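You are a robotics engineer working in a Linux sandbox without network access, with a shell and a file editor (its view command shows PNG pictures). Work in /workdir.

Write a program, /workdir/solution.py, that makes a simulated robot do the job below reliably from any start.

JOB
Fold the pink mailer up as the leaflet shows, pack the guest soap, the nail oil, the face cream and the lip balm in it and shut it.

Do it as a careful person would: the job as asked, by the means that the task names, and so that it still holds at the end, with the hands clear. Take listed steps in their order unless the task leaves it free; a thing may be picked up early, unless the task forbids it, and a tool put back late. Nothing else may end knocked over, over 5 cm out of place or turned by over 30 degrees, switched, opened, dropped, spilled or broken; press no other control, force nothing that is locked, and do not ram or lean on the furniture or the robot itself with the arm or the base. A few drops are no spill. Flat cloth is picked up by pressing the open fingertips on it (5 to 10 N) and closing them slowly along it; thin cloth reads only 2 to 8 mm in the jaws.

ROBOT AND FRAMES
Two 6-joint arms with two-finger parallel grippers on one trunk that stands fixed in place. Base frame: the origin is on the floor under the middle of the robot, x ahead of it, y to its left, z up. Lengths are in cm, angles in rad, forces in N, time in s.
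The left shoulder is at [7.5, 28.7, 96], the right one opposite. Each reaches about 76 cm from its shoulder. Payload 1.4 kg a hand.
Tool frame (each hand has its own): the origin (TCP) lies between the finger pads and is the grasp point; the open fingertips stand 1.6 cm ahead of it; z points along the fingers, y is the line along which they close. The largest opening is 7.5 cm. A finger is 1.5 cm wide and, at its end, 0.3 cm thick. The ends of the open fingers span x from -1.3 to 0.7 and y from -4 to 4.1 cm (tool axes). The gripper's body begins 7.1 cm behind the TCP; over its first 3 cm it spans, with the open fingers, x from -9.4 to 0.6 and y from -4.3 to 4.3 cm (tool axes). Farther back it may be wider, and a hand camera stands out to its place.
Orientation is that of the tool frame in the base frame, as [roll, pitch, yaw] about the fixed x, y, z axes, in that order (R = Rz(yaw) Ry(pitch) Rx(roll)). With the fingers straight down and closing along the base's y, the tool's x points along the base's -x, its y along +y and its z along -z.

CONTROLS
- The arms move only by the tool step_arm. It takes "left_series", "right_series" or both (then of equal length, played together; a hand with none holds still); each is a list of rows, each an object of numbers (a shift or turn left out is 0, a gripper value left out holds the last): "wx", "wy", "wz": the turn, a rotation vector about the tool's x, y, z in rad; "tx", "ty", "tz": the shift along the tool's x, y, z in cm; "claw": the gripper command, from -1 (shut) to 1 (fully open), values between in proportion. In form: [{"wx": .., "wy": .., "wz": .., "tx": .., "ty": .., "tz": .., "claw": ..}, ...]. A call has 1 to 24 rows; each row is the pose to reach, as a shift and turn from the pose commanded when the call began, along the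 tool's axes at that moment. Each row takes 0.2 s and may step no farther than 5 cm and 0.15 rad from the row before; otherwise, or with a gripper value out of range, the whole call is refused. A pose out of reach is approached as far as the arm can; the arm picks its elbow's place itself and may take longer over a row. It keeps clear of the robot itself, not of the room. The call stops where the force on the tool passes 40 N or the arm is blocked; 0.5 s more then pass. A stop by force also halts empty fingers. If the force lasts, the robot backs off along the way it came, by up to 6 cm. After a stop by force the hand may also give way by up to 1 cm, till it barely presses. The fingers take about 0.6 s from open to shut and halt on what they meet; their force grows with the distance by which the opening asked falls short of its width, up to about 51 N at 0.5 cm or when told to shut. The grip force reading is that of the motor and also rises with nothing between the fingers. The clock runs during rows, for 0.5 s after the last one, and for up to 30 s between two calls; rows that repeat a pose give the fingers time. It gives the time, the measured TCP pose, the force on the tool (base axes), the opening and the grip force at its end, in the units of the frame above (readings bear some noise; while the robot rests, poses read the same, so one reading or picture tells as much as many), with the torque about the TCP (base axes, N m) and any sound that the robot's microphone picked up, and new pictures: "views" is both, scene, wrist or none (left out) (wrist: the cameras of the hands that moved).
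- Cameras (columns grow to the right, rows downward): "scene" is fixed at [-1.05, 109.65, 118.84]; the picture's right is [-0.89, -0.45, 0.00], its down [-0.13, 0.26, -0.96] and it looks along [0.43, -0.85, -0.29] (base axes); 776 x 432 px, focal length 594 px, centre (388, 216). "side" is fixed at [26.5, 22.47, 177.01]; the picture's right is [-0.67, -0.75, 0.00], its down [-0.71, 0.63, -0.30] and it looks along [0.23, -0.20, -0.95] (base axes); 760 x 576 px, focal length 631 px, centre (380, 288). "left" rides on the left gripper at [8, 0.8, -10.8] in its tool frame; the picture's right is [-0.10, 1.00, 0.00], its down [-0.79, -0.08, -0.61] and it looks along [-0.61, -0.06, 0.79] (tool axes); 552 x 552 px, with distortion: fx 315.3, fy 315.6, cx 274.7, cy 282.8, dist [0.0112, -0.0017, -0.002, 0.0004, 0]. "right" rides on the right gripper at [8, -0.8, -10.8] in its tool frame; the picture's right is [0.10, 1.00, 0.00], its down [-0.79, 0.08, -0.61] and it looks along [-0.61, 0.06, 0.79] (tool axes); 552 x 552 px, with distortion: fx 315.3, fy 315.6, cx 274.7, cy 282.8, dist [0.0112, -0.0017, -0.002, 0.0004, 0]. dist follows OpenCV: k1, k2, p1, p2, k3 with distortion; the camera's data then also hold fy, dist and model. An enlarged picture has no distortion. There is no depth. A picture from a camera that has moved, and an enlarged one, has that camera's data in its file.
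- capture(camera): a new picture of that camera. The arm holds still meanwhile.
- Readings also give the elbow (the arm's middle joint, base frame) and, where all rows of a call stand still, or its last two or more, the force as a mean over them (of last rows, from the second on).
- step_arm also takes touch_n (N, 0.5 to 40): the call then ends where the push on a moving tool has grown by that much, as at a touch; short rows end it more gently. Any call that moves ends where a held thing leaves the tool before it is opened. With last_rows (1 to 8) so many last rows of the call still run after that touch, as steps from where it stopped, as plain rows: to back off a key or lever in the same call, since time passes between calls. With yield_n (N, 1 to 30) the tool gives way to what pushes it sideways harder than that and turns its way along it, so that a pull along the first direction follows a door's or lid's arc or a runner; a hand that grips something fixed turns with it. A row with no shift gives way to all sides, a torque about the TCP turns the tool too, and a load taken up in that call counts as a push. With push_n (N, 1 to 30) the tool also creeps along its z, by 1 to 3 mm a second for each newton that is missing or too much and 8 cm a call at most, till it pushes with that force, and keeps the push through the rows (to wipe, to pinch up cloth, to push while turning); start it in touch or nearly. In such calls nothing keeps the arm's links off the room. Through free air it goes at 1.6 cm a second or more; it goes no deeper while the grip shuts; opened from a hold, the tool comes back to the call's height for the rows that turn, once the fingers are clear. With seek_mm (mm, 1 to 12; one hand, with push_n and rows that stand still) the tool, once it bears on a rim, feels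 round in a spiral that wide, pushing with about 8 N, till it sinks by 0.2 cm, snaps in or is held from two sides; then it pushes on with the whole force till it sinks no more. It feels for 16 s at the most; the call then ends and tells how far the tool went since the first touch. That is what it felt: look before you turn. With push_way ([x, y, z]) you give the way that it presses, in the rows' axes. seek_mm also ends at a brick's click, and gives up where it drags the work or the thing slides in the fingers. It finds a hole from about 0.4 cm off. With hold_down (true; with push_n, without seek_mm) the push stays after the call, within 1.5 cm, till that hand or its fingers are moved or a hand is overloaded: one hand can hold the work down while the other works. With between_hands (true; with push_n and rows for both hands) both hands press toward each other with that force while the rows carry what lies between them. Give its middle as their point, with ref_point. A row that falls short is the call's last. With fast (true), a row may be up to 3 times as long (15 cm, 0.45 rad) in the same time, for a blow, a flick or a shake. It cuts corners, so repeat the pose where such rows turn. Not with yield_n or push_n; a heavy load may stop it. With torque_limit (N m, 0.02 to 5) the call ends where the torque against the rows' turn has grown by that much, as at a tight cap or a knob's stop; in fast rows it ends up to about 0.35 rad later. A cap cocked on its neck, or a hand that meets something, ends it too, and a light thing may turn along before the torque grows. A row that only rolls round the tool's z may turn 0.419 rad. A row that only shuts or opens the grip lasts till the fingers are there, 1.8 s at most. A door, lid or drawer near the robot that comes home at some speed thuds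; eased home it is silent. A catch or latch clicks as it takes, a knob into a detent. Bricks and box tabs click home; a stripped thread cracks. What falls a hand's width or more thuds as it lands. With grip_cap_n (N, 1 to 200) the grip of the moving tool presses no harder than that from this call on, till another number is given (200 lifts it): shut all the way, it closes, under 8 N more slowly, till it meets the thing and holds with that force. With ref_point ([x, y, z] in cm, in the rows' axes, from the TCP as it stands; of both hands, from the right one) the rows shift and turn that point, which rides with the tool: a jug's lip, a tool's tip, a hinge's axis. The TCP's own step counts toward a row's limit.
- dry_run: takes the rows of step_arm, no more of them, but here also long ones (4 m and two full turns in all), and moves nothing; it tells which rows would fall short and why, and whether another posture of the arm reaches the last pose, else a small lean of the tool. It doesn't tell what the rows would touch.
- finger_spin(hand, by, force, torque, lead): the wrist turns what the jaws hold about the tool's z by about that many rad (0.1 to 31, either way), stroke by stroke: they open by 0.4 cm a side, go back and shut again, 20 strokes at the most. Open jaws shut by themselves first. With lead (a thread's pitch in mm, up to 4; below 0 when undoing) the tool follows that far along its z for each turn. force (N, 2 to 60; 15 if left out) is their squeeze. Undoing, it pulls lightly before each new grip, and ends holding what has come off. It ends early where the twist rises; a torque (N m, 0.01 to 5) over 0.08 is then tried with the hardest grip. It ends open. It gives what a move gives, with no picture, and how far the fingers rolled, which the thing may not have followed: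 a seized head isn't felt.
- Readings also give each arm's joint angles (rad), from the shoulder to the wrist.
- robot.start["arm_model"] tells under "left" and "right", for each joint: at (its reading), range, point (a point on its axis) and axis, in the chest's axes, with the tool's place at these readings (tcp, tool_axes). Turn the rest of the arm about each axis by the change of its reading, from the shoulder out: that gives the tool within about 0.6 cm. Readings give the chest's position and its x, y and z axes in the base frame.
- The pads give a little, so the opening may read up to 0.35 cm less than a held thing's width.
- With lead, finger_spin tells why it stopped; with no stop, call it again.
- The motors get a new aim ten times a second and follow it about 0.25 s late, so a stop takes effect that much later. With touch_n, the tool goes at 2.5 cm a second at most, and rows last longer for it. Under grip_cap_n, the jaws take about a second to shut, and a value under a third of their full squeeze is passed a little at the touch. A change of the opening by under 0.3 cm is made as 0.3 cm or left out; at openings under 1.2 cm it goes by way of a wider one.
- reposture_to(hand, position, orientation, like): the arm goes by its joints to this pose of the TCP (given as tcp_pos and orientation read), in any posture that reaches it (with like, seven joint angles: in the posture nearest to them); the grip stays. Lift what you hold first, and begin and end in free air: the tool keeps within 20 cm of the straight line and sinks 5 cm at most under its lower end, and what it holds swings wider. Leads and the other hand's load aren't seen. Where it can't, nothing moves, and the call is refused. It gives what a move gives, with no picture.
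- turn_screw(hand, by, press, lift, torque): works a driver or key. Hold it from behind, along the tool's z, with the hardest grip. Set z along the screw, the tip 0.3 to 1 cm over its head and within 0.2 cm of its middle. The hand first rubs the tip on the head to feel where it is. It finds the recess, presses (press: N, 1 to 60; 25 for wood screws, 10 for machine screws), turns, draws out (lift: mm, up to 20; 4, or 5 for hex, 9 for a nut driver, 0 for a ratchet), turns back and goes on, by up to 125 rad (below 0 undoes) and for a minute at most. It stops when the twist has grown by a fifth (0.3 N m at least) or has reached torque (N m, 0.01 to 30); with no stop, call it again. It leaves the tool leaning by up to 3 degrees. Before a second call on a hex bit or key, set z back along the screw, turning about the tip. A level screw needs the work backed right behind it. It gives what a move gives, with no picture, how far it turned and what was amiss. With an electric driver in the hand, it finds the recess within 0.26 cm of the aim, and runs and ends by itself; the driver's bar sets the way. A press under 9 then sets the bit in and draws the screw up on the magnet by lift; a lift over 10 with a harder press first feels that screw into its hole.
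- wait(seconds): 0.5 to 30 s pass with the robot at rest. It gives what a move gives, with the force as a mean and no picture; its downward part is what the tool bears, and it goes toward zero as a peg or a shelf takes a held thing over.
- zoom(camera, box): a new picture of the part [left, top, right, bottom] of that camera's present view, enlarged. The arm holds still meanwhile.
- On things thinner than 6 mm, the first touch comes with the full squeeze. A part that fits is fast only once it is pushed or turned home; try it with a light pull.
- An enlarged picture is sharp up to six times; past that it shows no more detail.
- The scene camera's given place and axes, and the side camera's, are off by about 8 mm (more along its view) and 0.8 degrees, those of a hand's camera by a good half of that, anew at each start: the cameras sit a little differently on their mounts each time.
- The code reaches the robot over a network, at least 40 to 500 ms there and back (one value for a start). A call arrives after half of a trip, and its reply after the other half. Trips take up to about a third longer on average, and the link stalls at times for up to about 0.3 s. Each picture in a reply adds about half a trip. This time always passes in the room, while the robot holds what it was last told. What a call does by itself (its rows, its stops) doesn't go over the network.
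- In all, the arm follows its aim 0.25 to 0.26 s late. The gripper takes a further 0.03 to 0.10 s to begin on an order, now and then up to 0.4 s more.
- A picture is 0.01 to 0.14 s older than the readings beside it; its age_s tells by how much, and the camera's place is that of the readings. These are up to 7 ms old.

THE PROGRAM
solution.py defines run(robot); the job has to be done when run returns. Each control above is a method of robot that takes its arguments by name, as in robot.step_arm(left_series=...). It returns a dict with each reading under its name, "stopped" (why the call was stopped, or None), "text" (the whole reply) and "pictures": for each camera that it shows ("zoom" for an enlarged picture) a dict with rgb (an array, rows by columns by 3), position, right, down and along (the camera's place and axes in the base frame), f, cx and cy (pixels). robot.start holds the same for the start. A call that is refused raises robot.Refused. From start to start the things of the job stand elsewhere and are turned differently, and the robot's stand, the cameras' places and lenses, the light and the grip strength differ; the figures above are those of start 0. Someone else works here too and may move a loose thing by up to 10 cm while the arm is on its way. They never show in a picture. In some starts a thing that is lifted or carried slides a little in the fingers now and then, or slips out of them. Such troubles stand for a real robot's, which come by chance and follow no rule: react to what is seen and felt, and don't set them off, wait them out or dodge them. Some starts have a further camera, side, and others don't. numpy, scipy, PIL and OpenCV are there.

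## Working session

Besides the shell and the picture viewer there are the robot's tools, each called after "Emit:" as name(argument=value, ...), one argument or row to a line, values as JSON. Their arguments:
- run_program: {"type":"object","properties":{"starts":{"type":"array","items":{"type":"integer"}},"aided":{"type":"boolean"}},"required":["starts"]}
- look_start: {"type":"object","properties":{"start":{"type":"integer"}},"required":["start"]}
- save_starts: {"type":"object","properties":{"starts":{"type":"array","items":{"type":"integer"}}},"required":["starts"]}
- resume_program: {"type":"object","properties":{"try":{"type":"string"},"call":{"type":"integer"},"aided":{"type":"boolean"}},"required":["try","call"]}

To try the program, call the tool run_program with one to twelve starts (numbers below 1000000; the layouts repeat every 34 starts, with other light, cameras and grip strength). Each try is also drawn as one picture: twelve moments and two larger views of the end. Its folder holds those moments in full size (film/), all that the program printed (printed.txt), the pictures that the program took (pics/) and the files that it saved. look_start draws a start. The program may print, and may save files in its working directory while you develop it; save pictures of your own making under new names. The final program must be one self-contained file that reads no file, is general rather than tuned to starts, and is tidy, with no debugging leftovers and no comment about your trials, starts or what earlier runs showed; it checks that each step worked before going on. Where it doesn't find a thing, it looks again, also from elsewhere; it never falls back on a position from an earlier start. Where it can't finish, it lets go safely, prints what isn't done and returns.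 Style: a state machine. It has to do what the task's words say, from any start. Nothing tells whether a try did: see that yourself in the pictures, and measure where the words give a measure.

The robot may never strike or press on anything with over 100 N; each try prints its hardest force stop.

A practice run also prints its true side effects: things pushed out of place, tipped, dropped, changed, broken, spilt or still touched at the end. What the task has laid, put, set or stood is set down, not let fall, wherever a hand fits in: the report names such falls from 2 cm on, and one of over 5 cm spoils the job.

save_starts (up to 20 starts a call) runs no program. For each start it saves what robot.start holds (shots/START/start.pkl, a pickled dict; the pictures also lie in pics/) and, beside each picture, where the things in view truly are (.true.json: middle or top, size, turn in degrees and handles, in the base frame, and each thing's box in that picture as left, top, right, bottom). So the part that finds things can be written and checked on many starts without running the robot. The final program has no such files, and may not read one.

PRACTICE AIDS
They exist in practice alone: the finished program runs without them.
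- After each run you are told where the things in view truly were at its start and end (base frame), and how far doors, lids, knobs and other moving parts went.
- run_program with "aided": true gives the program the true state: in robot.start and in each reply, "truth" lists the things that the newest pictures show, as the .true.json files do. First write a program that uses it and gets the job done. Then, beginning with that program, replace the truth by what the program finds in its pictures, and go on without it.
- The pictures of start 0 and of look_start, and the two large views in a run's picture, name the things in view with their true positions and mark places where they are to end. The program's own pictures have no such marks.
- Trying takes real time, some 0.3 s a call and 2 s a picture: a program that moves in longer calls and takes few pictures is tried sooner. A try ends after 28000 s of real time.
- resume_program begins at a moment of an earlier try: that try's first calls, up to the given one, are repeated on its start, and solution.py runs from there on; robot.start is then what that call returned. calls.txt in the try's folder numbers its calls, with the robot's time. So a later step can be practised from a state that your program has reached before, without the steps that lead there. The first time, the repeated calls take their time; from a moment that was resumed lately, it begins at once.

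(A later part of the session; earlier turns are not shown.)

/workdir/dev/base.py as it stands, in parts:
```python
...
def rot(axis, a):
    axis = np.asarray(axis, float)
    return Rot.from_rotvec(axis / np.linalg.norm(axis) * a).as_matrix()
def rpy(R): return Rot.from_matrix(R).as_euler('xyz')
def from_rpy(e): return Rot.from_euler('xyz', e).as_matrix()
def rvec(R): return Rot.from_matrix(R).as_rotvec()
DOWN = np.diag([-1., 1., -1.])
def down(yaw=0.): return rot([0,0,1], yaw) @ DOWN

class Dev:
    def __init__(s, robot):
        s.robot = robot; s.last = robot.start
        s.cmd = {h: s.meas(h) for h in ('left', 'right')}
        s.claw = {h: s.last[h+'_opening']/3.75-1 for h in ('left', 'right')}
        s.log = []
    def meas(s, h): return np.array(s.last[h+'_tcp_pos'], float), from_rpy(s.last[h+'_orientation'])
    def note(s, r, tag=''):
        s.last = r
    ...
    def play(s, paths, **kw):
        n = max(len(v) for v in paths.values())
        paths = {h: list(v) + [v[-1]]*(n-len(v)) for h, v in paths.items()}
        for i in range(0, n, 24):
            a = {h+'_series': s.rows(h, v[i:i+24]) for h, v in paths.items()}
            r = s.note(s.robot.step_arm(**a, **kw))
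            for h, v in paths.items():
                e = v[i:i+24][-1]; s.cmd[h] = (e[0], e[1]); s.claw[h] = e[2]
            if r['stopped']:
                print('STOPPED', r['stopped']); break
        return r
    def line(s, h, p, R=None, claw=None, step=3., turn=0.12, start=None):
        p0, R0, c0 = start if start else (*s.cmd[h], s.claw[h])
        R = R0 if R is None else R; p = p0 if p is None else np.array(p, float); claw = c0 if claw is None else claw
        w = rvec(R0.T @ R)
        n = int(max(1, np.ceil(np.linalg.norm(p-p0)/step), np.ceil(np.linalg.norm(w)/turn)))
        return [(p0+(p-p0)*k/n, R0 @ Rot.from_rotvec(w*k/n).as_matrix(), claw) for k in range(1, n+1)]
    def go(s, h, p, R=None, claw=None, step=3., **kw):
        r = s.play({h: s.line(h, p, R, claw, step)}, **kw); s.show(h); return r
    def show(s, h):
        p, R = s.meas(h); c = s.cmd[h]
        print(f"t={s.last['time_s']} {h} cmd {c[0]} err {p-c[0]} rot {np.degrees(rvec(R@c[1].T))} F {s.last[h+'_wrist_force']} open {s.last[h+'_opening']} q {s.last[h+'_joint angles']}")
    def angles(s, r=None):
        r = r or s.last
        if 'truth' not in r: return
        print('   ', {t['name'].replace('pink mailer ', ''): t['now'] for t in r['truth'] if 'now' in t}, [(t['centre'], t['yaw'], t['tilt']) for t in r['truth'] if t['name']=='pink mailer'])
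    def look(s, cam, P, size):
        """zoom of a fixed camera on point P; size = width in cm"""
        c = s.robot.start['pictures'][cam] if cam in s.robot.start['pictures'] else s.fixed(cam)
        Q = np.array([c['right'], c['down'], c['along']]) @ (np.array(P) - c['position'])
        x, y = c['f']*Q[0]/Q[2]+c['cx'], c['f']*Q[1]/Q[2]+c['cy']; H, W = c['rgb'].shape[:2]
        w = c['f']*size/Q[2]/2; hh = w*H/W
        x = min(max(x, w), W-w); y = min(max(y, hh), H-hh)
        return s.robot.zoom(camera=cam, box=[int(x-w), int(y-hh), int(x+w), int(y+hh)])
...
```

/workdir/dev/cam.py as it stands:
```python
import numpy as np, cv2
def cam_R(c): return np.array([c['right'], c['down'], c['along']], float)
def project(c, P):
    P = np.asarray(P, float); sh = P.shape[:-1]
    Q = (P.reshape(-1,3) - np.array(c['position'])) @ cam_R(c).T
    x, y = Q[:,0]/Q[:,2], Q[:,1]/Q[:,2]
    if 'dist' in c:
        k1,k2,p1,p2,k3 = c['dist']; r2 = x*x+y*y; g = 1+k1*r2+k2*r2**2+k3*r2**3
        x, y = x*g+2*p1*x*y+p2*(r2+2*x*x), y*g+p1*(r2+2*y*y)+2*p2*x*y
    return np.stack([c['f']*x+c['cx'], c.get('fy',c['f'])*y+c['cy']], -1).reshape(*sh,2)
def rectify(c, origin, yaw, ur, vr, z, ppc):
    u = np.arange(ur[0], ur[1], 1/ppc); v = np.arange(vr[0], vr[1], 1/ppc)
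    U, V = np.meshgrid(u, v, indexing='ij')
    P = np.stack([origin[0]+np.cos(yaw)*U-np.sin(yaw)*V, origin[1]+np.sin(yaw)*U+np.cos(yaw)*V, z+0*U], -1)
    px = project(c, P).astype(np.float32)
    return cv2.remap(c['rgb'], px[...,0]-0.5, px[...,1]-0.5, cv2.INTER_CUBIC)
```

Emit:
run_program(
  starts=[0],
)

```text
start 0: the program ran to its end; ended at 25 s after 26 calls; force stops 0; side effects: none; picture: runs/005_start0/film.png
truly, at the start (base frame, cm): pink mailer middle [38.8, 15.2, 74.1], turned -89.0 degrees; guest soap middle [48.0, -21.3, 75.6], turned 52.0 degrees; pink mailer inside top [39.2, 15.3, 74.3], turned -89.0 degrees; nail oil middle [61.1, -20.9, 75.8], turned 52.0 degrees; face cream middle [53.5, -14.5, 75.9], turned 52.0 degrees; lip balm middle [55.7, -27.7, 75.4], turned 52.0 degrees; pink mailer right front ear middle [30.6, 3.6, 74.1], turned to -0.0 degrees (shut 90.0, open 0.0); pink mailer front wall middle [30.3, 15.1, 74.1], turned to 0.0 degrees (shut 90.0, open 0.0); pink mailer right outer wall middle [39.0, 3.0, 74.1], turned to -0.0 degrees (shut 90.0, open 0.0); pink mailer right wall top middle [39.1, -0.2, 74.1], turned to 0.0 degrees (shut 90.0, open 0.0); pink mailer right inner wall middle [39.2, -3.4, 74.1], turned to 0.0 degrees (shut 90.0, open 0.0); pink mailer left front ear middle [30.2, 26.6, 74.1], turned to -0.0 degrees (shut 90.0, open 0.0); pink mailer right back ear middle [47.4, 3.9, 74.1], turned to 0.0 degrees (shut 90.0, open 0.0); pink mailer back wall middle [47.4, 15.4, 74.1], turned to -0.0 degrees (shut 90.0, open 0.0); pink mailer left outer wall middle [38.6, 27.5, 74.1], turned to -0.0 degrees (shut 90.0, open 0.0); pink mailer left wall top middle [38.5, 30.7, 74.1], turned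 to 0.0 degrees (shut 90.0, open 0.0)
truly, at the end (base frame, cm): pink mailer middle [38.8, 15.2, 74.1], turned -89.0 degrees; guest soap middle [48.0, -21.3, 75.6], turned 52.0 degrees; pink mailer inside top [39.2, 15.3, 74.3], turned -89.0 degrees; nail oil middle [61.1, -20.9, 75.8], turned 52.0 degrees; face cream middle [53.5, -14.5, 75.9], turned 52.0 degrees; lip balm middle [55.7, -27.7, 75.4], turned 52.0 degrees; pink mailer left front ear middle [30.2, 26.6, 74.1], turned to -0.0 degrees (shut 90.0, open 0.0); pink mailer left inner wall middle [38.5, 33.9, 74.1], turned to 0.0 degrees (shut 90.0, open 0.0); pink mailer left wall top middle [38.5, 30.7, 74.1], turned to 0.0 degrees (shut 90.0, open 0.0); pink mailer left outer wall middle [38.6, 27.5, 74.1], turned to -0.0 degrees (shut 90.0, open 0.0); pink mailer left back ear middle [47.0, 26.9, 74.1], turned to 0.0 degrees (shut 90.0, open 0.0); pink mailer front wall middle [30.3, 15.1, 74.1], turned to 0.0 degrees (shut 90.0, open 0.0); pink mailer back wall middle [47.4, 15.4, 74.1], turned to -0.0 degrees (shut 90.0, open 0.0); pink mailer left lid wing middle [55.7, 25.9, 74.1], turned to 0.0 degrees (shut 90.0, open 0.0); pink mailer right front ear middle [30.6, 3.6, 74.1], turned to -0.0 degrees (shut 90.0, open 0.0)
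truly, parts that move: pink mailer right front ear turns from 90 (shut) to 0 (open) degrees: -0 at the start, -0 to -0 on the way, -0 at the end; pink mailer front wall turns from 90 (shut) to 0 (open) degrees: 0 at the start, 0 to 0 on the way, 0 at the end; pink mailer right outer wall turns from 90 (shut) to 0 (open) degrees: -0 at the start, -0 to -0 on the way, -0 at the end; pink mailer right wall top turns from 90 (shut) to 0 (open) degrees: 0 at the start, 0 to 0 on the way, 0 at the end; pink mailer right inner wall turns from 90 (shut) to 0 (open) degrees: 0 at the start, 0 to 0 on the way, 0 at the end; pink mailer left front ear turns from 90 (shut) to 0 (open) degrees: -0 at the start, -0 to -0 on the way, -0 at the end; pink mailer right back ear turns from 90 (shut) to 0 (open) degrees: 0 at the start, 0 to 0 on the way, 0 at the end; pink mailer back wall turns from 90 (shut) to 0 (open) degrees: -0 at the start, -0 to -0 on the way, -0 at the end
t=2.8 left cmd [ 28.  45. 105.] err [-0.86 -8.69 -1.63] rot [-0.09 -0.65 -5.83] F [-2.0, -0.7, -1.4] open 0.0 q [-0.298, -0.019, 0.0, 1.628, 1.522, 1.566, 0.023]
t=6.0 left cmd [ 28.  45. 105.] err [-0.82 -8.66 -1.62] rot [-0.11 -0.6  -5.83] F [-1.0, -1.6, 0.2] open 7.5 q [-0.298, -0.016, 0.0, 1.625, 1.524, 1.566, 0.023]
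t=11.4 left cmd [ 28.  45. 105.] err [-0.41 -8.31 -1.75] rot [ 0.15 -0.71 -6.1 ] F [1.3, 0.3, 1.0] open 7.5 q [-0.496, -0.154, 0.0, 1.758, 1.525, 1.566, 1.391]
t=14.7 left cmd [ 28.  45. 105.] err [-0.47 -8.23 -1.73] rot [ 0.06 -0.63 -5.76] F [1.1, -0.1, -0.5] open 0.0 q [-0.501, -0.154, 0.0, 1.758, 1.527, 1.566, 1.389]
t=23.3 left cmd [ 28.  45. 105.] err [-0.37 -8.15 -1.74] rot [-0.13 -0.46 -4.82] F [1.1, 0.3, 0.7] open 3.81 q [-0.119, -0.138, 0.0, 1.742, 1.529, 1.566, -1.351]
```

```bash
cd /workdir; cat > /tmp/a.py <<'EOF'
import sys; sys.path.insert(0,'dev')
from cam import *; import pickle
from PIL import Image
o=pickle.load(open('runs/005_start0/e2.pkl','rb'))
W=Image.new('RGB',(776*2,432*3))
for k,(i,j) in enumerate([(0,0),(2,0),(0,1),(2,1),(3,1),(4,1)]):
    W.paste(Image.fromarray(o[i][j]['pictures']['zoom']['rgb']),((k%2)*776,(k//2)*432))
W.save('pics/grip.png')
W=Image.new('RGB',(552*3,552))
for k,i in enumerate([0,1,4]):
    W.paste(Image.fromarray(o[i][2]['pictures']['left']['rgb']),(k*552,0))
W.save('pics/grip2.png')
EOF
python3 /tmp/a.py
```

```text
(no output)
```

View /workdir/pics/grip.png

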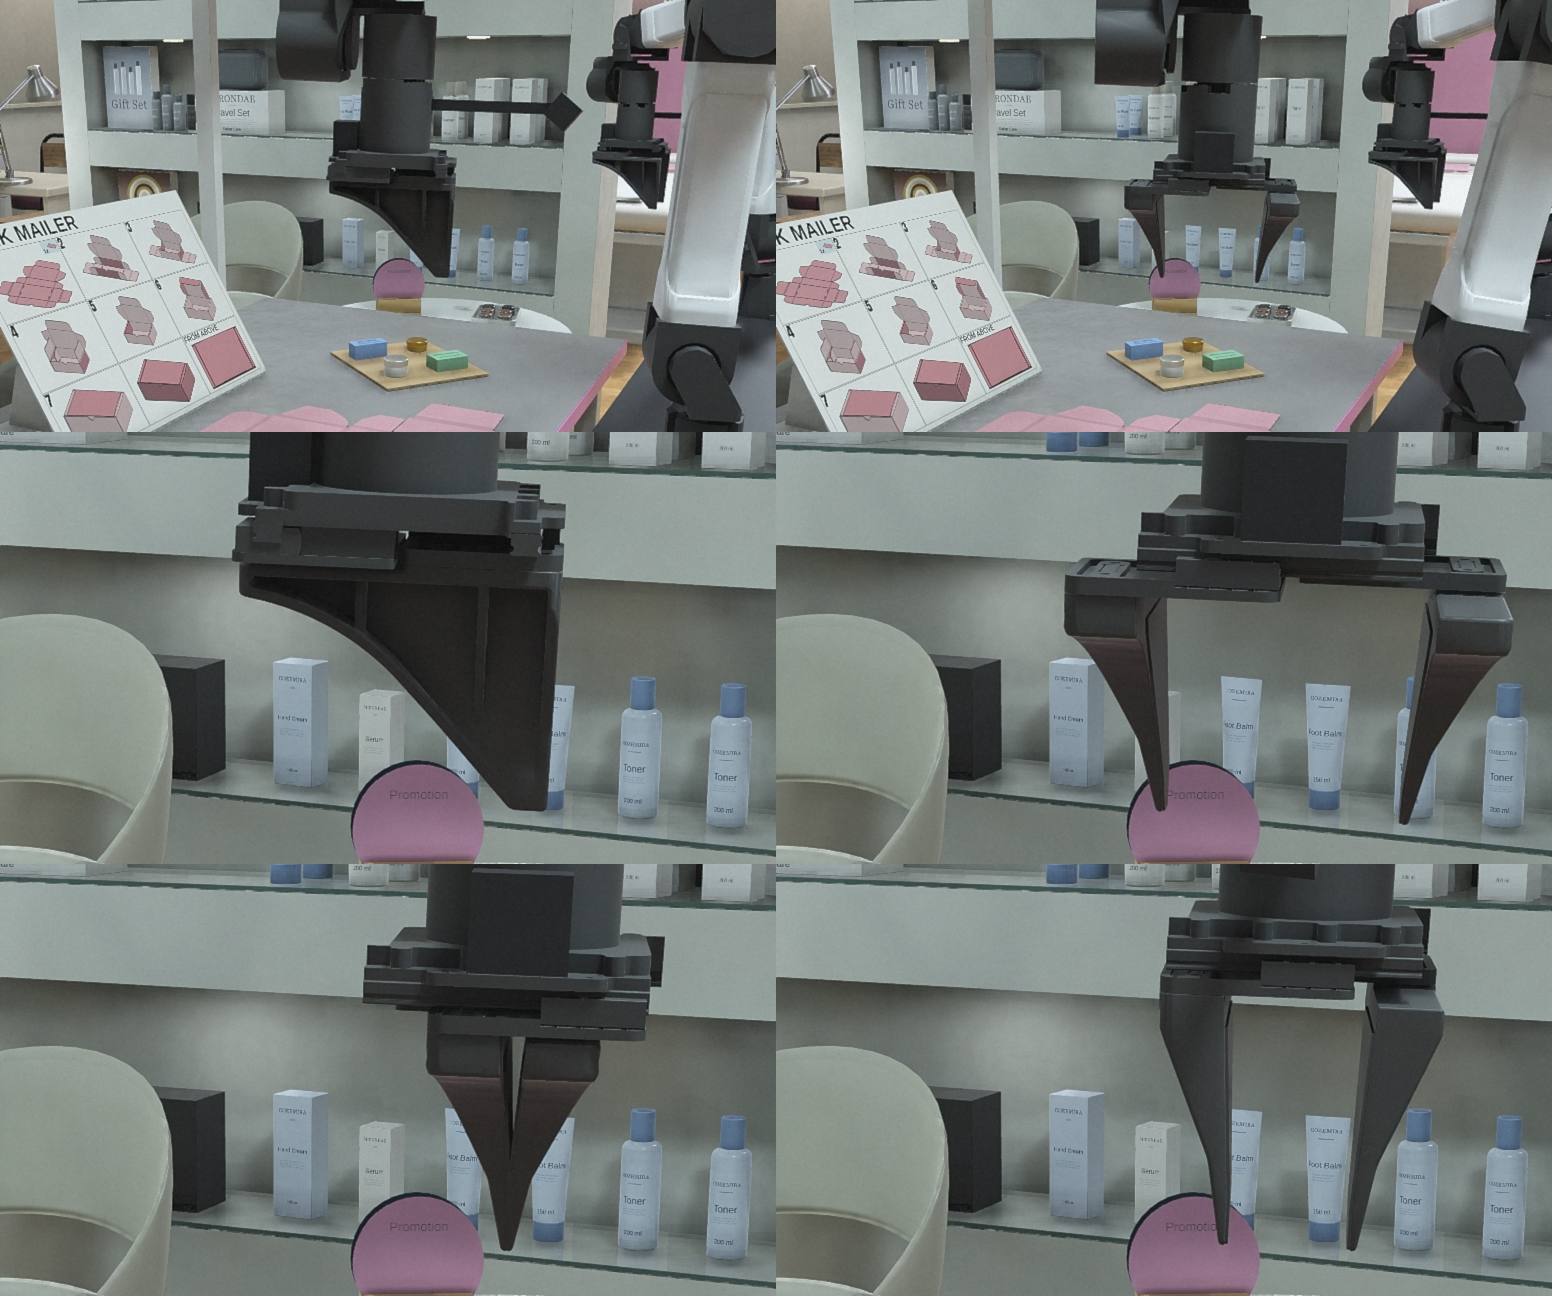

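View /workdir/pics/grip2.png

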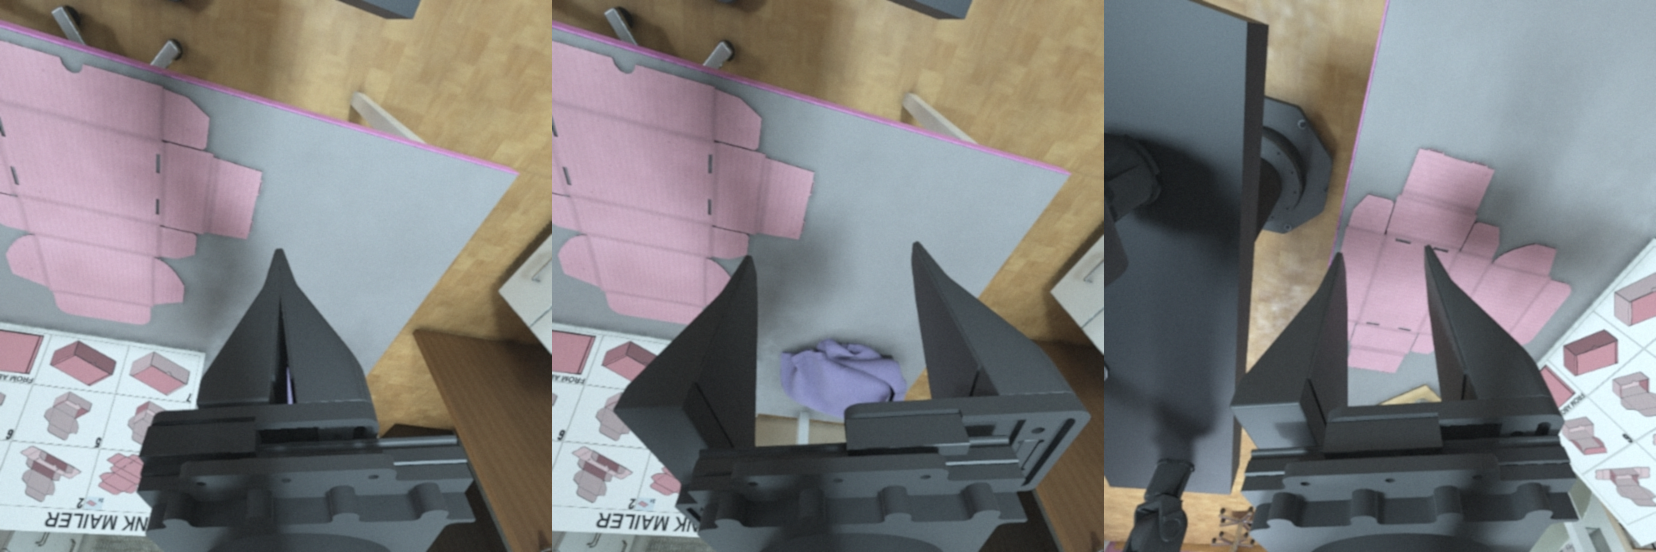

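```bash
cd /workdir
python3 - <<'EOF'
import pickle, numpy as np
np.set_printoptions(precision=3, suppress=True, linewidth=200)
from scipy.spatial.transform import Rotation as Rot
for s in (0,1,5):
  d=pickle.load(open(f'shots/{s}/start.pkl','rb'))
  for h in ('left','right'):
    m=d['arm_model'][h]
    idx=[0,1,3,4,5,6]
    at=np.array(m['at'])[idx]; P=np.array(m['point'])[idx]; A=np.array(m['axis'])[idx]
    # move to the zero config q=(0,0,pi/2,pi/2,pi/2,0)
    q=np.array([0,0,np.pi/2,np.pi/2,np.pi/2,0]); R=np.eye(3); t=np.zeros(3); PP=[];AA=[]
    for i in range(6):
        PP.append(R@P[i]+t); AA.append(R@A[i])
        Ri=Rot.from_rotvec(A[i]/np.linalg.norm(A[i])*(q[i]-at[i])).as_matrix()
        t=t+R@(P[i]-Ri@P[i]); R=R@Ri
    print(s,h,np.array(PP).ravel(),'tcp',R@m['tcp']+t); 
    if s==0: print(np.array(AA).ravel(), (R@np.array(m['tool_axes']).T).ravel())
EOF
```

```text
0 left [ 6.    30.    -4.09   7.998 29.998  0.     7.993 29.998 26.397 32.494 29.998 32.401 36.455 30.001 25.    32.5   30.001 21.47 ] tcp [28.103 29.999  8.368]
[ 0.  0. -1. -0.  1.  0. -0.  1.  0. -0.  1.  0.  1.  0.  0. -0. -0.  1.] [-1. -0.  0. -0.  1.  0. -0.  0. -1.]
0 right [  6.    -30.     -4.09    7.999 -29.995   0.      7.997 -29.996  26.395  32.494 -29.997  32.398  36.445 -29.999  25.002  32.494 -29.997  21.468] tcp [ 28.094 -29.998   8.371]
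[ 0.  0.  1.  0.  1.  0.  0.  1.  0.  0.  1.  0. -1.  0.  0. -0.  0. -1.] [-1. -0. -0.  0.  1.  0.  0.  0. -1.]
1 left [ 6.    30.    -4.09   8.002 30.001  0.     7.997 29.999 26.399 32.498 29.999 32.404 36.45  30.002 24.995 32.497 30.    21.473] tcp [28.098 30.002  8.37 ]
1 right [  6.    -30.     -4.09    8.004 -29.995   0.      8.003 -29.999  26.399  32.493 -29.998  32.398  36.454 -30.002  24.998  32.501 -29.995  21.467] tcp [ 28.101 -30.001   8.37 ]
5 left [ 6.    30.    -4.09   8.001 29.996  0.     7.996 30.    26.397 32.499 29.997 32.4   36.45  29.998 25.005 32.496 30.003 21.469] tcp [28.094 30.001  8.368]
5 right [  6.    -30.     -4.09    7.996 -30.      0.      7.997 -29.992  26.401  32.498 -29.998  32.399  36.449 -30.003  25.007  32.5   -29.997  21.479] tcp [ 28.099 -29.999   8.371]
```

```bash
cd /workdir; cat > dev/kin.py <<'EOF'
EX, EY, EZ = np.eye(3)
SIDE = {'left': 1., 'right': -1.}
Q_LO = np.array([-2.583, -1.536, 0.035, -1.536, 0.035, -2.059])
Q_HI = np.array([3.019, 2.059, 3.054, 1.536, 3.107, 2.059])
FORE = np.hypot(24.5, 6.0); FORE_A = np.arctan2(6.0, 24.5)
def fk(h, q, links=False):
    s = SIDE[h]
    R1 = rot(EZ, -s*q[0]); sh = np.array([6., 30*s, 96.]) + R1 @ [2., 0, 0]
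    R2 = R1 @ rot(EY, q[1]); el = sh + R2 @ [0, 0, 26.4]
    R3 = R2 @ rot(EY, q[2]-np.pi/2); w4 = el + R3 @ [24.5, 0, 6.0]
    R4 = R3 @ rot(EY, q[3]-np.pi/2); w = w4 + R4 @ [0, 0, -7.4]
    R = R4 @ rot(EX, s*(q[4]-np.pi/2)) @ rot(EZ, s*q[5]) @ DOWN
    p = w + R @ [4.4, 0, 16.63]
    return (p, R, (sh, el, w4, w, R4)) if links else (p, R)
def ik(h, p, R):
    s = SIDE[h]
    w = p - R @ [4.4, 0, 16.63] - [6., 30*s, 96.]
    a = np.arctan2(w[1], w[0])
    phi, b, c = Rot.from_matrix(rot(EZ, -a) @ R @ DOWN).as_euler('YXZ')
    r = np.hypot(w[0], w[1]) - 2. + 7.4*np.sin(phi); z = w[2] + 7.4*np.cos(phi)
    d = np.hypot(r, z)
    if d > 26.4 + FORE - 0.05 or d < 3: return None
    q2 = np.arctan2(r, z) - np.arccos((26.4**2 + d*d - FORE**2)/(2*26.4*d))
    bend = np.pi - np.arccos((26.4**2 + FORE**2 - d*d)/(2*26.4*FORE))
    q3 = bend + FORE_A
    return np.array([-s*a, q2, q3, phi - q2 - q3 + np.pi, s*b + np.pi/2, s*c])
def margin(h, p, R):
    q = ik(h, p, R)
    if q is None: return -9.
    return min((q-Q_LO).min(), (Q_HI-q).min(), q[2]-FORE_A-0.15)
EOF
python3 - <<'EOF'
src=open('/workdir/dev/base.py').read()
a,b=src.split('class Dev:')
open('/workdir/dev/head.py','w').write(a)
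b='class Dev:'+b
b=b.replace("""        for i in range(0, n, 24):
""","""        for h, v in paths.items():
            for p, R, c in v:
                if margin(h, p, R) < 0: raise RuntimeError(f'unreachable {h} {p} {ik(h, p, R)}')
        for i in range(0, n, 24):
""")
open('/workdir/dev/devc.py','w').write(b)
EOF
rm dev/base.py; cat > mk.sh <<'EOF'
#!/bin/bash
cd /workdir; cat dev/head.py dev/kin.py dev/devc.py "$@" > solution.py
EOF
chmod +x mk.sh
cat dev/head.py dev/kin.py > /tmp/k.py; cat >> /tmp/k.py <<'EOF'
for h,q,p,e in (('left',[-1.063, 0.319, 1.375, 1.44, 1.571, -0.264],[20.21, 57.86, 99.95],[3.14, 0.007, -2.342]),('right',[-0.677, 0.075, 1.723, 1.339, 1.583, -0.674],[24.33, -48.52, 98.65],[-3.129, -0.003, 3.137])):
    P,R=fk(h,q); print(P-p, rpy(R)-e, ik(h,np.array(p),from_rpy(e))-q)
for h in SIDE:
  print(h)
  for y in (0,10,20,30,40):
    print(y,[round(margin(h,np.array([x,y,75.6]),down(0)),2) for x in (20,25,30,35,40,45,50,55,60)])
EOF
python3 /tmp/k.py
```

```text
[-0.01  0.02  0.  ] [-0.  0. -0.] [ 0. -0.  0.  0. -0.  0.]
[-0.01  0.01 -0.01] [-0. -0.  0.] [-0. -0. -0. -0. -0.  0.]
left
0 [np.float64(0.99), np.float64(0.92), np.float64(0.83), np.float64(0.72), np.float64(0.57), np.float64(0.19), -9.0, -9.0, -9.0]
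10 [np.float64(0.7), np.float64(0.86), np.float64(1.0), np.float64(0.9), np.float64(0.77), np.float64(0.61), np.float64(0.27), -9.0, -9.0]
20 [np.float64(0.44), np.float64(0.63), np.float64(0.83), np.float64(1.0), np.float64(0.88), np.float64(0.73), np.float64(0.54), -9.0, -9.0]
30 [np.float64(0.33), np.float64(0.54), np.float64(0.76), np.float64(0.99), np.float64(0.91), np.float64(0.77), np.float64(0.59), np.float64(-0.03), -9.0]
40 [np.float64(0.44), np.float64(0.63), np.float64(0.83), np.float64(1.0), np.float64(0.88), np.float64(0.73), np.float64(0.54), -9.0, -9.0]
right
0 [np.float64(0.99), np.float64(0.92), np.float64(0.83), np.float64(0.72), np.float64(0.57), np.float64(0.19), -9.0, -9.0, -9.0]
10 [np.float64(0.75), np.float64(0.67), np.float64(0.56), np.float64(0.31), -9.0, -9.0, -9.0, -9.0, -9.0]
20 [np.float64(0.03), -9.0, -9.0, -9.0, -9.0, -9.0, -9.0, -9.0, -9.0]
30 [-9.0, -9.0, -9.0, -9.0, -9.0, -9.0, -9.0, -9.0, -9.0]
40 [-9.0, -9.0, -9.0, -9.0, -9.0, -9.0, -9.0, -9.0, -9.0]
```

```bash
cd /workdir; cat > dev/e3.py <<'EOF'
def at(R, P, tip): return np.array(P, float) - R @ np.array(tip, float)
def run(robot):
    d = Dev(robot)
    C = np.array([35.4, 8.7, 74.])
    Rr = rot(EX, 0.35) @ down(0.0)
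    d.go('left', [35, 33, 90], down(0), 1)
    d.go('right', at(Rr, C+[0,-5,8], [0,0,1.6]), Rr, -1)
    for z in (1, 0, -0.5, -1, -1.5):
        d.go('right', at(Rr, C+[0,-5,z], [0,0,1.6]), step=1)
    Rl = rot(EX, -0.55) @ down(0)
    tip = [0, 3.9, 1.6]
    d.go('left', at(Rl, C+[0,23.5,3], tip), Rl)
    for z in (1, 0.5, 0, -0.4):
        d.go('left', at(Rl, C+[0,23.5,z], tip), step=0.5)
    for v, z in ((22,-0.4),(21,-0.4),(20.5,-0.4),(20.3,0.3),(20,1),(19.5,2),(18.5,4)):
        d.go('left', at(Rl, C+[0,v,z], tip), step=0.3)
        r = d.look('scene', C+[0,18,3], 22); d.angles(r)
EOF
./mk.sh dev/e3.py
cat > dev/sheet.py <<'EOF'
import sys, glob
from PIL import Image, ImageDraw
run=sorted(glob.glob('/workdir/runs/*'))[-1] if sys.argv[1]=='last' else glob.glob(f'/workdir/runs/{sys.argv[1]}*')[0]
pat=sys.argv[2]; cols=int(sys.argv[3]); w=int(sys.argv[4])
fs=sorted(glob.glob(f'{run}/pics/*{pat}.png'))
if len(sys.argv)>5: fs=eval('fs['+sys.argv[5]+']')
ims=[Image.open(f).convert('RGB') for f in fs]
h=max(int(i.size[1]*w/i.size[0]) for i in ims)
W=Image.new('RGB',(w*cols,h*((len(ims)+cols-1)//cols)))
for k,(f,i) in enumerate(zip(fs,ims)):
    i=i.resize((w,int(i.size[1]*w/i.size[0])),Image.LANCZOS); ImageDraw.Draw(i).text((3,3),f.split('/')[-1][:-4],fill='yellow'); W.paste(i,((k%cols)*w,(k//cols)*h))
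W.save('/workdir/pics/sheet.png'); print(run,len(ims))
EOF
```

```text
(no output)
```

Emit:
run_program(
  starts=[15],
  aided=true,
)

```text
start 15: the program ran to its end; ended at 27 s after 26 calls; force stops 0; side effects: gift is still touched; picture: runs/006_start15/film.png
truly, at the start (base frame, cm): pink mailer middle [35.4, 8.7, 74.1], turned -89.0 degrees; guest soap middle [44.9, -35.0, 75.6], turned 157.0 degrees; pink mailer inside top [35.8, 8.7, 74.3], turned -89.0 degrees; nail oil middle [41.0, -22.5, 75.8], turned 157.0 degrees; face cream middle [36.9, -31.6, 75.9], turned 157.0 degrees; lip balm middle [49.1, -25.8, 75.4], turned 157.0 degrees; pink mailer front wall middle [26.9, 8.5, 74.1], turned to 0.0 degrees (shut 90.0, open 0.0); pink mailer right front ear middle [27.3, -3.0, 74.1], turned to -0.0 degrees (shut 90.0, open 0.0); gift goods board middle [43.0, -28.7, 74.3], turned 157.0 degrees; pink mailer right outer wall middle [35.8, -3.5, 74.1], turned to -0.0 degrees (shut 90.0, open 0.0); pink mailer right wall top middle [35.8, -6.8, 74.1], turned to 0.0 degrees (shut 90.0, open 0.0); pink mailer left front ear middle [26.7, 20.0, 74.1], turned to -0.0 degrees (shut 90.0, open 0.0); pink mailer right inner wall middle [35.9, -9.9, 74.1], turned to 0.0 degrees (shut 90.0, open 0.0); pink mailer back wall middle [44.0, 8.9, 74.1], turned to -0.0 degrees (shut 90.0, open 0.0); pink mailer left outer wall middle [35.1, 21.0, 74.1], turned to -0.0 degrees (shut 90.0, open 0.0); pink mailer right back ear middle [44.2, -2.5, 74.1], turned to 0.0 degrees (shut 90.0, open 0.0)
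truly, at the end (base frame, cm): pink mailer middle [35.4, 8.7, 74.1], turned -89.0 degrees; guest soap middle [44.9, -35.0, 75.6], turned 157.0 degrees; pink mailer inside top [35.8, 8.8, 74.3], turned -89.0 degrees; nail oil middle [41.0, -22.5, 75.8], turned 157.0 degrees; face cream middle [36.9, -31.6, 75.9], turned 157.0 degrees; lip balm middle [49.1, -25.8, 75.4], turned 157.0 degrees; pink mailer right outer wall middle [35.8, -3.5, 74.1], turned to 0.0 degrees (shut 90.0, open 0.0); pink mailer left wall top middle [35.0, 24.2, 74.2], turned to 0.2 degrees (shut 90.0, open 0.0); pink mailer left inner wall middle [35.0, 27.4, 74.3], turned to 0.0 degrees (shut 90.0, open 0.0); pink mailer left outer wall middle [35.1, 21.0, 74.2], turned to 0.7 degrees (shut 90.0, open 0.0); pink mailer right wall top middle [35.8, -6.7, 74.1], turned to -0.0 degrees (shut 90.0, open 0.0); pink mailer right back ear middle [44.2, -2.5, 74.2], turned to 0.0 degrees (shut 90.0, open 0.0); pink mailer right front ear middle [27.3, -2.9, 74.2], turned to 0.0 degrees (shut 90.0, open 0.0); pink mailer back wall middle [44.0, 9.0, 74.1], turned to 0.0 degrees (shut 90.0, open 0.0); pink mailer left back ear middle [43.6, 20.4, 74.2], turned to 0.0 degrees (shut 90.0, open 0.0); pink mailer front wall middle [26.9, 8.5, 74.2], turned to 0.0 degrees (shut 90.0, open 0.0)
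truly, parts that move: pink mailer front wall turns from 90 (shut) to 0 (open) degrees: 0 at the start, 0 to 0 on the way, 0 at the end; pink mailer right front ear turns from 90 (shut) to 0 (open) degrees: -0 at the start, -0 to -0 on the way, 0 at the end; pink mailer right outer wall turns from 90 (shut) to 0 (open) degrees: -0 at the start, -0 to -0 on the way, 0 at the end; pink mailer right wall top turns from 90 (shut) to 0 (open) degrees: 0 at the start, 0 to 0 on the way, -0 at the end; pink mailer left front ear turns from 90 (shut) to 0 (open) degrees: -0 at the start, -0 to -0 on the way, -0 at the end; pink mailer right inner wall turns from 90 (shut) to 0 (open) degrees: 0 at the start, 0 to 0 on the way, -0 at the end; pink mailer back wall turns from 90 (shut) to 0 (open) degrees: -0 at the start, -0 to -0 on the way, 0 at the end; pink mailer left outer wall turns from 90 (shut) to 0 (open) degrees: -0 at the start, -0 to 0.9 on the way, 0.7 at the end
55 0.29] rot [ 2.55 -0.21  0.78] F [1.1, 5.8, 5.5] open 7.52 q [-0.201, 0.641, 0.0, 1.963, 0.637, 1.073, -0.213]
    {'left inner wall': -0.0, 'right outer wall': 0.0, 'left wall top': 0.0, 'left outer wall': 0.0, 'right wall top': -0.0, 'right back ear': 0.0, 'right front ear': 0.0, 'back wall': 0.0, 'front wall': 0.0, 'left back ear': 0.0} [([35.4, 8.7, 74.1], -89.0, 0)]
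t=20.1 left cmd [35.4  26.71 77.  ] err [0.52 1.56 0.27] rot [ 2.72 -0.39  0.67] F [1.4, 4.7, 4.3] open 7.52 q [-0.183, 0.635, 0.0, 1.97, 0.621, 1.075, -0.194]
    {'left inner wall': -0.0, 'left wall top': 0.0, 'right outer wall': 0.0, 'left outer wall': 0.0, 'right wall top': -0.0, 'right back ear': 0.0, 'right front ear': 0.0, 'back wall': 0.0, 'left back ear': 0.0, 'front wall': 0.0} [([35.4, 8.7, 74.1], -89.0, 0)]
t=21.4 left cmd [35.4  26.51 77.7 ] err [ 0.18  1.05 -0.35] rot [2.09 0.   0.09] F [1.2, 4.6, 2.3] open 7.52 q [-0.168, 0.632, 0.0, 1.979, 0.623, 1.065, -0.19]
    {'left inner wall': -0.0, 'left wall top': -0.0, 'right outer wall': 0.0, 'left outer wall': 0.0, 'right wall top': -0.0, 'right back ear': 0.0, 'right front ear': 0.0, 'back wall': 0.0, 'left back ear': 0.0, 'front wall': 0.0} [([35.4, 8.7, 74.1], -89.0, 0)]
t=22.7 left cmd [35.4  26.21 78.4 ] err [ 0.19  1.29 -0.81] rot [ 2.32 -0.11  0.21] F [0.6, 5.2, -0.4] open 7.52 q [-0.164, 0.621, 0.0, 1.984, 0.625, 1.068, -0.183]
    {'left inner wall': 0.0, 'left wall top': 0.0, 'right outer wall': 0.0, 'left outer wall': 0.9, 'right wall top': -0.0, 'right back ear': 0.0, 'right front ear': 0.0, 'back wall': 0.0, 'left back ear': 0.0, 'front wall': 0.0} [([35.4, 8.7, 74.1], -89.0, 0)]
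t=24.1 left cmd [35.4  25.71 79.4 ] err [ 0.17  0.43 -0.55] rot [0.83 0.   0.02] F [2.5, 1.7, -1.2] open 7.52 q [-0.136, 0.588, 0.0, 1.986, 0.648, 1.04, -0.157]
    {'left inner wall': 0.0, 'left wall top': 0.2, 'right outer wall': 0.0, 'left outer wall': 0.8, 'right wall top': -0.0, 'right back ear': 0.0, 'right front ear': 0.0, 'back wall': 0.0, 'left back ear': 0.0, 'front wall': 0.0} [([35.4, 8.7, 74.1], -89.0, 0)]
t=26.4 left cmd [35.4  24.71 81.4 ] err [-0.08  0.35 -0.64] rot [ 0.71  0.52 -0.03] F [0.1, 0.9, -0.4] open 7.52 q [-0.105, 0.531, 0.0, 1.986, 0.695, 1.038, -0.122]
    {'right outer wall': 0.0, 'left wall top': 0.2, 'left inner wall': 0.0, 'left outer wall': 0.7, 'right wall top': -0.0, 'right back ear': 0.0, 'right front ear': 0.0, 'back wall': 0.0, 'left back ear': 0.0, 'front wall': 0.0} [([35.4, 8.7, 74.1], -89.0, 0)]
```

```bash
cd /workdir; python3 dev/sheet.py last zoom 3 500
```

```text
/workdir/runs/006_start15 7
```

View /workdir/pics/sheet.png

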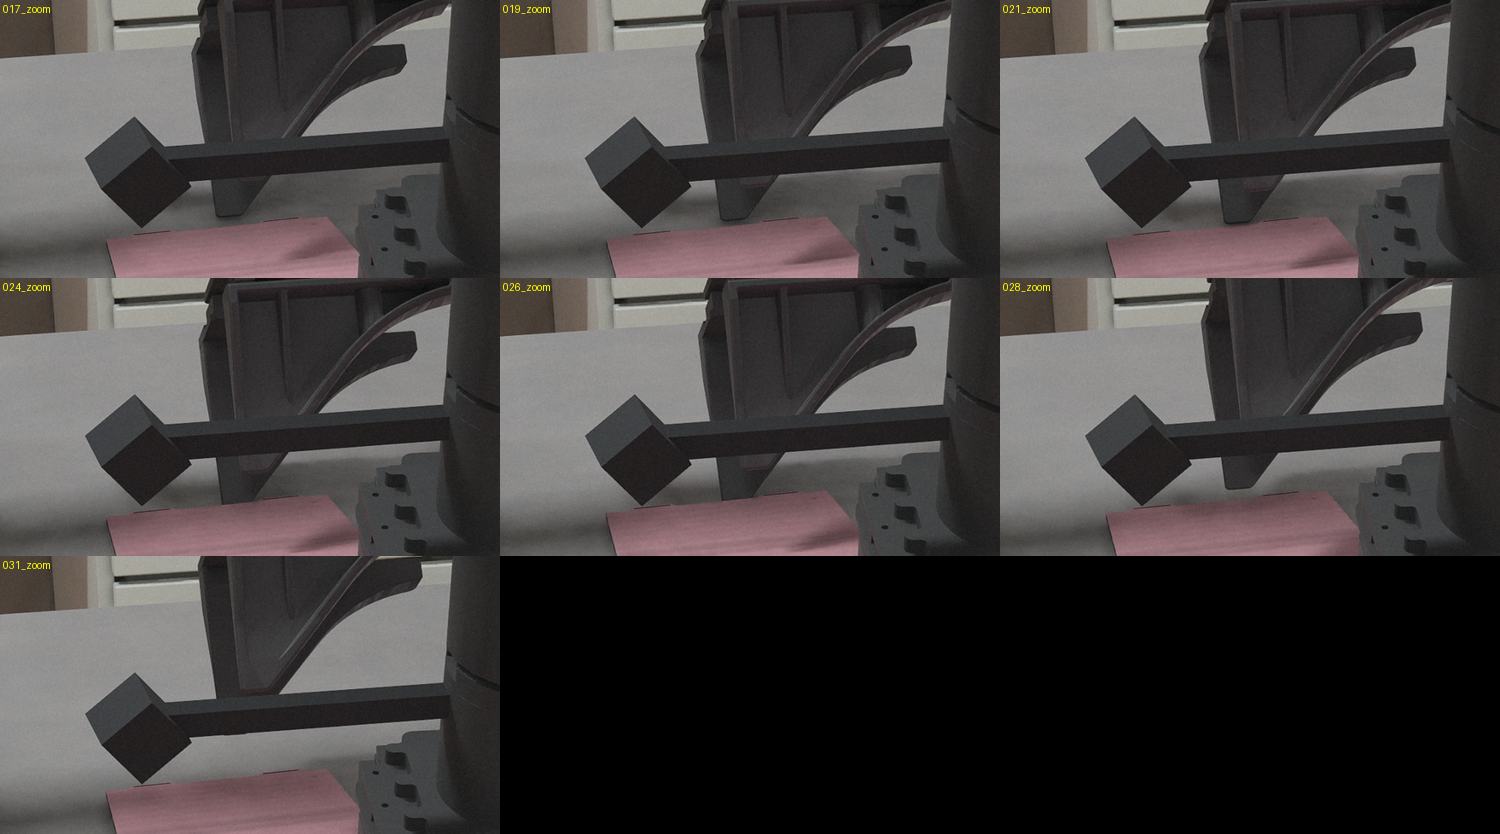

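```bash
cd /workdir; grep '^t=' runs/006_start15/printed.txt | cut -c1-150; cat runs/006_start15/calls.txt | head -5; ls -la --time-style=full-iso runs/006_start15 | head
```

```text
t=2.8 left cmd [35. 33. 90.] err [-0.4   0.03  0.13] rot [0.49 0.4  0.2 ] F [-1.1, 0.2, 1.0] open 7.52 q [-0.087, 0.274, 0.0, 1.831, 1.044, 1.58, -0.0
t=5.5 right cmd [35.4   3.15 83.5 ] err [-0.08 -0.36  0.23] rot [-0.48 -0.    0.02] F [-2.3, -2.5, 0.2] open 0.0 q [0.679, 0.677, 0.0, 1.538, 0.707, 1
t=7.5 right cmd [35.4   3.15 76.5 ] err [0.35 0.03 0.76] rot [ 0.09 -0.57 -0.02] F [0.4, -0.5, 0.7] open 0.0 q [0.681, 0.808, 0.0, 1.597, 0.503, 1.307
t=8.3 right cmd [35.4   3.15 75.5 ] err [0.35 0.03 1.09] rot [ 0.09 -0.57 -0.02] F [-0.8, -0.3, 3.1] open 0.0 q [0.679, 0.822, 0.0, 1.602, 0.482, 1.30
t=9.0 right cmd [35.4   3.15 75.  ] err [0.32 0.05 1.54] rot [ 0.15 -0.57 -0.02] F [-0.1, -2.3, 4.5] open 0.0 q [0.681, 0.824, 0.0, 1.604, 0.48, 1.306
t=9.8 right cmd [35.4   3.15 74.5 ] err [0.29 0.09 1.98] rot [ 0.15 -0.57 -0.02] F [-0.7, -2.6, 7.5] open 0.0 q [0.681, 0.824, 0.0, 1.604, 0.48, 1.306
t=10.6 right cmd [35.4   3.15 74.  ] err [0.28 0.09 2.43] rot [ 0.38 -0.29 -0.03] F [-1.9, -3.9, 10.4] open 0.0 q [0.679, 0.827, 0.0, 1.604, 0.478, 1.
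t=12.1 left cmd [35.4  29.71 80.4 ] err [0.13 0.01 0.46] rot [0.77 0.   0.21] F [-0.6, -0.1, 0.7] open 7.52 q [-0.237, 0.569, 0.0, 1.918, 0.792, 1.052
t=13.5 left cmd [35.4  29.71 78.4 ] err [0.25 0.11 0.44] rot [0.6  0.12 0.21] F [0.0, -1.3, -0.1] open 7.52 q [-0.241, 0.625, 0.0, 1.925, 0.733, 1.047
t=14.3 left cmd [35.4  29.71 77.9 ] err [0.22 0.06 0.42] rot [0.6  0.   0.21] F [-0.1, 0.2, 1.1] open 7.52 q [-0.241, 0.635, 0.0, 1.93, 0.714, 1.047, 
t=15.0 left cmd [35.4  29.71 77.4 ] err [0.14 0.06 0.32] rot [0.6  0.12 0.09] F [-0.7, 0.0, 1.2] open 7.52 q [-0.241, 0.651, 0.0, 1.936, 0.696, 1.047,
t=15.8 left cmd [35.4  29.71 77.  ] err [0.14 0.1  0.37] rot [0.54 0.12 0.09] F [1.4, 0.7, 3.5] open 7.48 q [-0.241, 0.661, 0.0, 1.937, 0.686, 1.047, 
t=17.6 left cmd [35.4  28.21 77.  ] err [0.31 1.2  0.32] rot [1.63 0.07 0.89] F [-0.4, 4.2, 5.2] open 7.52 q [-0.223, 0.651, 0.0, 1.95, 0.661, 1.061, 
t=19.1 left cmd [35.4  27.21 77.  ] err [0.42 1.55 0.29] rot [ 2.55 -0.21  0.78] F [1.1, 5.8, 5.5] open 7.52 q [-0.201, 0.641, 0.0, 1.963, 0.637, 1.07
t=20.1 left cmd [35.4  26.71 77.  ] err [0.52 1.56 0.27] rot [ 2.72 -0.39  0.67] F [1.4, 4.7, 4.3] open 7.52 q [-0.183, 0.635, 0.0, 1.97, 0.621, 1.075
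t=21.4 left cmd [35.4  26.51 77.7 ] err [ 0.18  1.05 -0.35] rot [2.09 0.   0.09] F [1.2, 4.6, 2.3] open 7.52 q [-0.168, 0.632, 0.0, 1.979, 0.623, 1.06
t=22.7 left cmd [35.4  26.21 78.4 ] err [ 0.19  1.29 -0.81] rot [ 2.32 -0.11  0.21] F [0.6, 5.2, -0.4] open 7.52 q [-0.164, 0.621, 0.0, 1.984, 0.625, 
t=24.1 left cmd [35.4  25.71 79.4 ] err [ 0.17  0.43 -0.55] rot [0.83 0.   0.02] F [2.5, 1.7, -1.2] open 7.52 q [-0.136, 0.588, 0.0, 1.986, 0.648, 1.0
t=26.4 left cmd [35.4  24.71 81.4 ] err [-0.08  0.35 -0.64] rot [ 0.71  0.52 -0.03] F [0.1, 0.9, -0.4] open 7.52 q [-0.105, 0.531, 0.0, 1.986, 0.695, 
1 2.8 s step_arm
2 5.5 s step_arm
3 7.5 s step_arm
4 8.3 s step_arm
5 9.0 s step_arm
total 1136
drwxr-xr-x 4 agent agent    4096 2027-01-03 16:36:40.427516760 +0000 .
drwxr-xr-x 6 agent agent    4096 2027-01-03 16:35:22.039513454 +0000 ..
-rw-r--r-- 1 agent agent     451 1970-01-01 00:00:00.000000000 +0000 calls.txt
drwxr-xr-x 2 agent agent    4096 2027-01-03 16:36:40.419516759 +0000 film
-rw-r--r-- 1 agent agent 1122510 1970-01-01 00:00:00.000000000 +0000 film.png
drwxr-xr-x 2 agent agent    4096 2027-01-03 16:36:11.873262752 +0000 pics
-rw-r--r-- 1 agent agent    4877 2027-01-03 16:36:11.887515556 +0000 printed.txt
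-rw-r--r-- 1 agent agent    6004 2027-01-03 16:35:22.044072881 +0000 solution.py
```

```bash
cd /workdir; python3 - <<'EOF'
s=open('dev/devc.py').read()
s=s.replace("def go(s, h, p, R=None, claw=None, step=3., **kw):\n        r = s.play({h: s.line(h, p, R, claw, step)}, **kw); s.show(h); return r","def go(s, h, p, R=None, claw=None, step=3., say=False, **kw):\n        r = s.play({h: s.line(h, p, R, claw, step)}, **kw)\n        if say: s.show(h)\n        return r")
s=s.replace(""" rot {np.degrees(rvec(R@c[1].T))} F {s.last[h+'_wrist_force']} open {s.last[h+'_opening']} q {s.last[h+'_joint angles']}")""",""" F {s.last[h+'_wrist_force']} o {s.last[h+'_opening']}")""")
s=s.replace("""        print('   ', {t['name'].replace('pink mailer ', ''): t['now'] for t in r['truth'] if 'now' in t}, [(t['centre'], t['yaw'], t['tilt']) for t in r['truth'] if t['name']=='pink mailer'])""","""        print('   ', ' '.join(sorted(''.join(w[0] for w in t['name'].split()[2:])+'='+str(t['now']) for t in r['truth'] if 'now' in t and abs(t['now'])>0.25)), [(t['centre'], t['yaw'], t['tilt']) for t in r['truth'] if t['name']=='pink mailer'])""")
s+='''
def at(R, P, tip): return np.array(P, float) - R @ np.array(tip, float)
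'''
open('dev/devc.py','w').write(s)
EOF
cat > dev/e4.py <<'EOF'
def run(robot):
    d = Dev(robot)
    C = np.array([35.4, 8.7, 74.])
    Rr = rot(EX, 0.35) @ down(0.0)
    d.go('left', [35, 33, 90], down(0), 1)
    d.go('right', at(Rr, C+[0,-5,8], [0,0,1.6]), Rr, -1)
    d.go('right', at(Rr, C+[0,-5,-1.5], [0,0,1.6]), step=1)
    for name, Rl, tip, claw in (('pad8', rot(EX, -0.14) @ down(0), [0,3.75,1.6], 1), ('pad55', rot(EX, -0.95) @ down(0), [0,3.9,1.6], 1), ('edge', rot(EX, 0.06)@down(np.pi/2), [0.6,0,1.6], -1)):
        print(name)
        d.go('left', at(Rl, C+[0,23,4], tip), Rl, claw)
        d.go('left', at(Rl, C+[0,23,-0.2], tip), step=0.7, say=True)
        d.go('left', at(Rl, C+[0,19.3,-0.2], tip), step=0.5, say=True)
        robot.zoom(camera='left', box=[180,170,460,450])
        d.go('left', at(Rl, C+[0,19.3,1.5], tip), step=0.3, say=True)
        robot.zoom(camera='left', box=[180,170,460,450]); d.angles(robot.capture(camera='side'))
        d.go('left', at(Rl, C+[0,19.,3], tip), step=0.3, say=True)
        d.angles(robot.capture(camera='side'))
        d.go('left', at(Rl, C+[0,23.,3], tip), step=1)
        d.angles(robot.capture(camera='side'))
        d.go('left', at(Rl, C+[0,23.,8], tip))
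        d.go('left', at(Rl, C+[0,18.,8], tip))
        d.go('left', at(Rl, C+[0,18.,-0.5], tip), step=1)
        d.go('left', at(Rl, C+[0,18.,6], tip))
EOF
./mk.sh dev/e4.py
```

```text
(no output)
```

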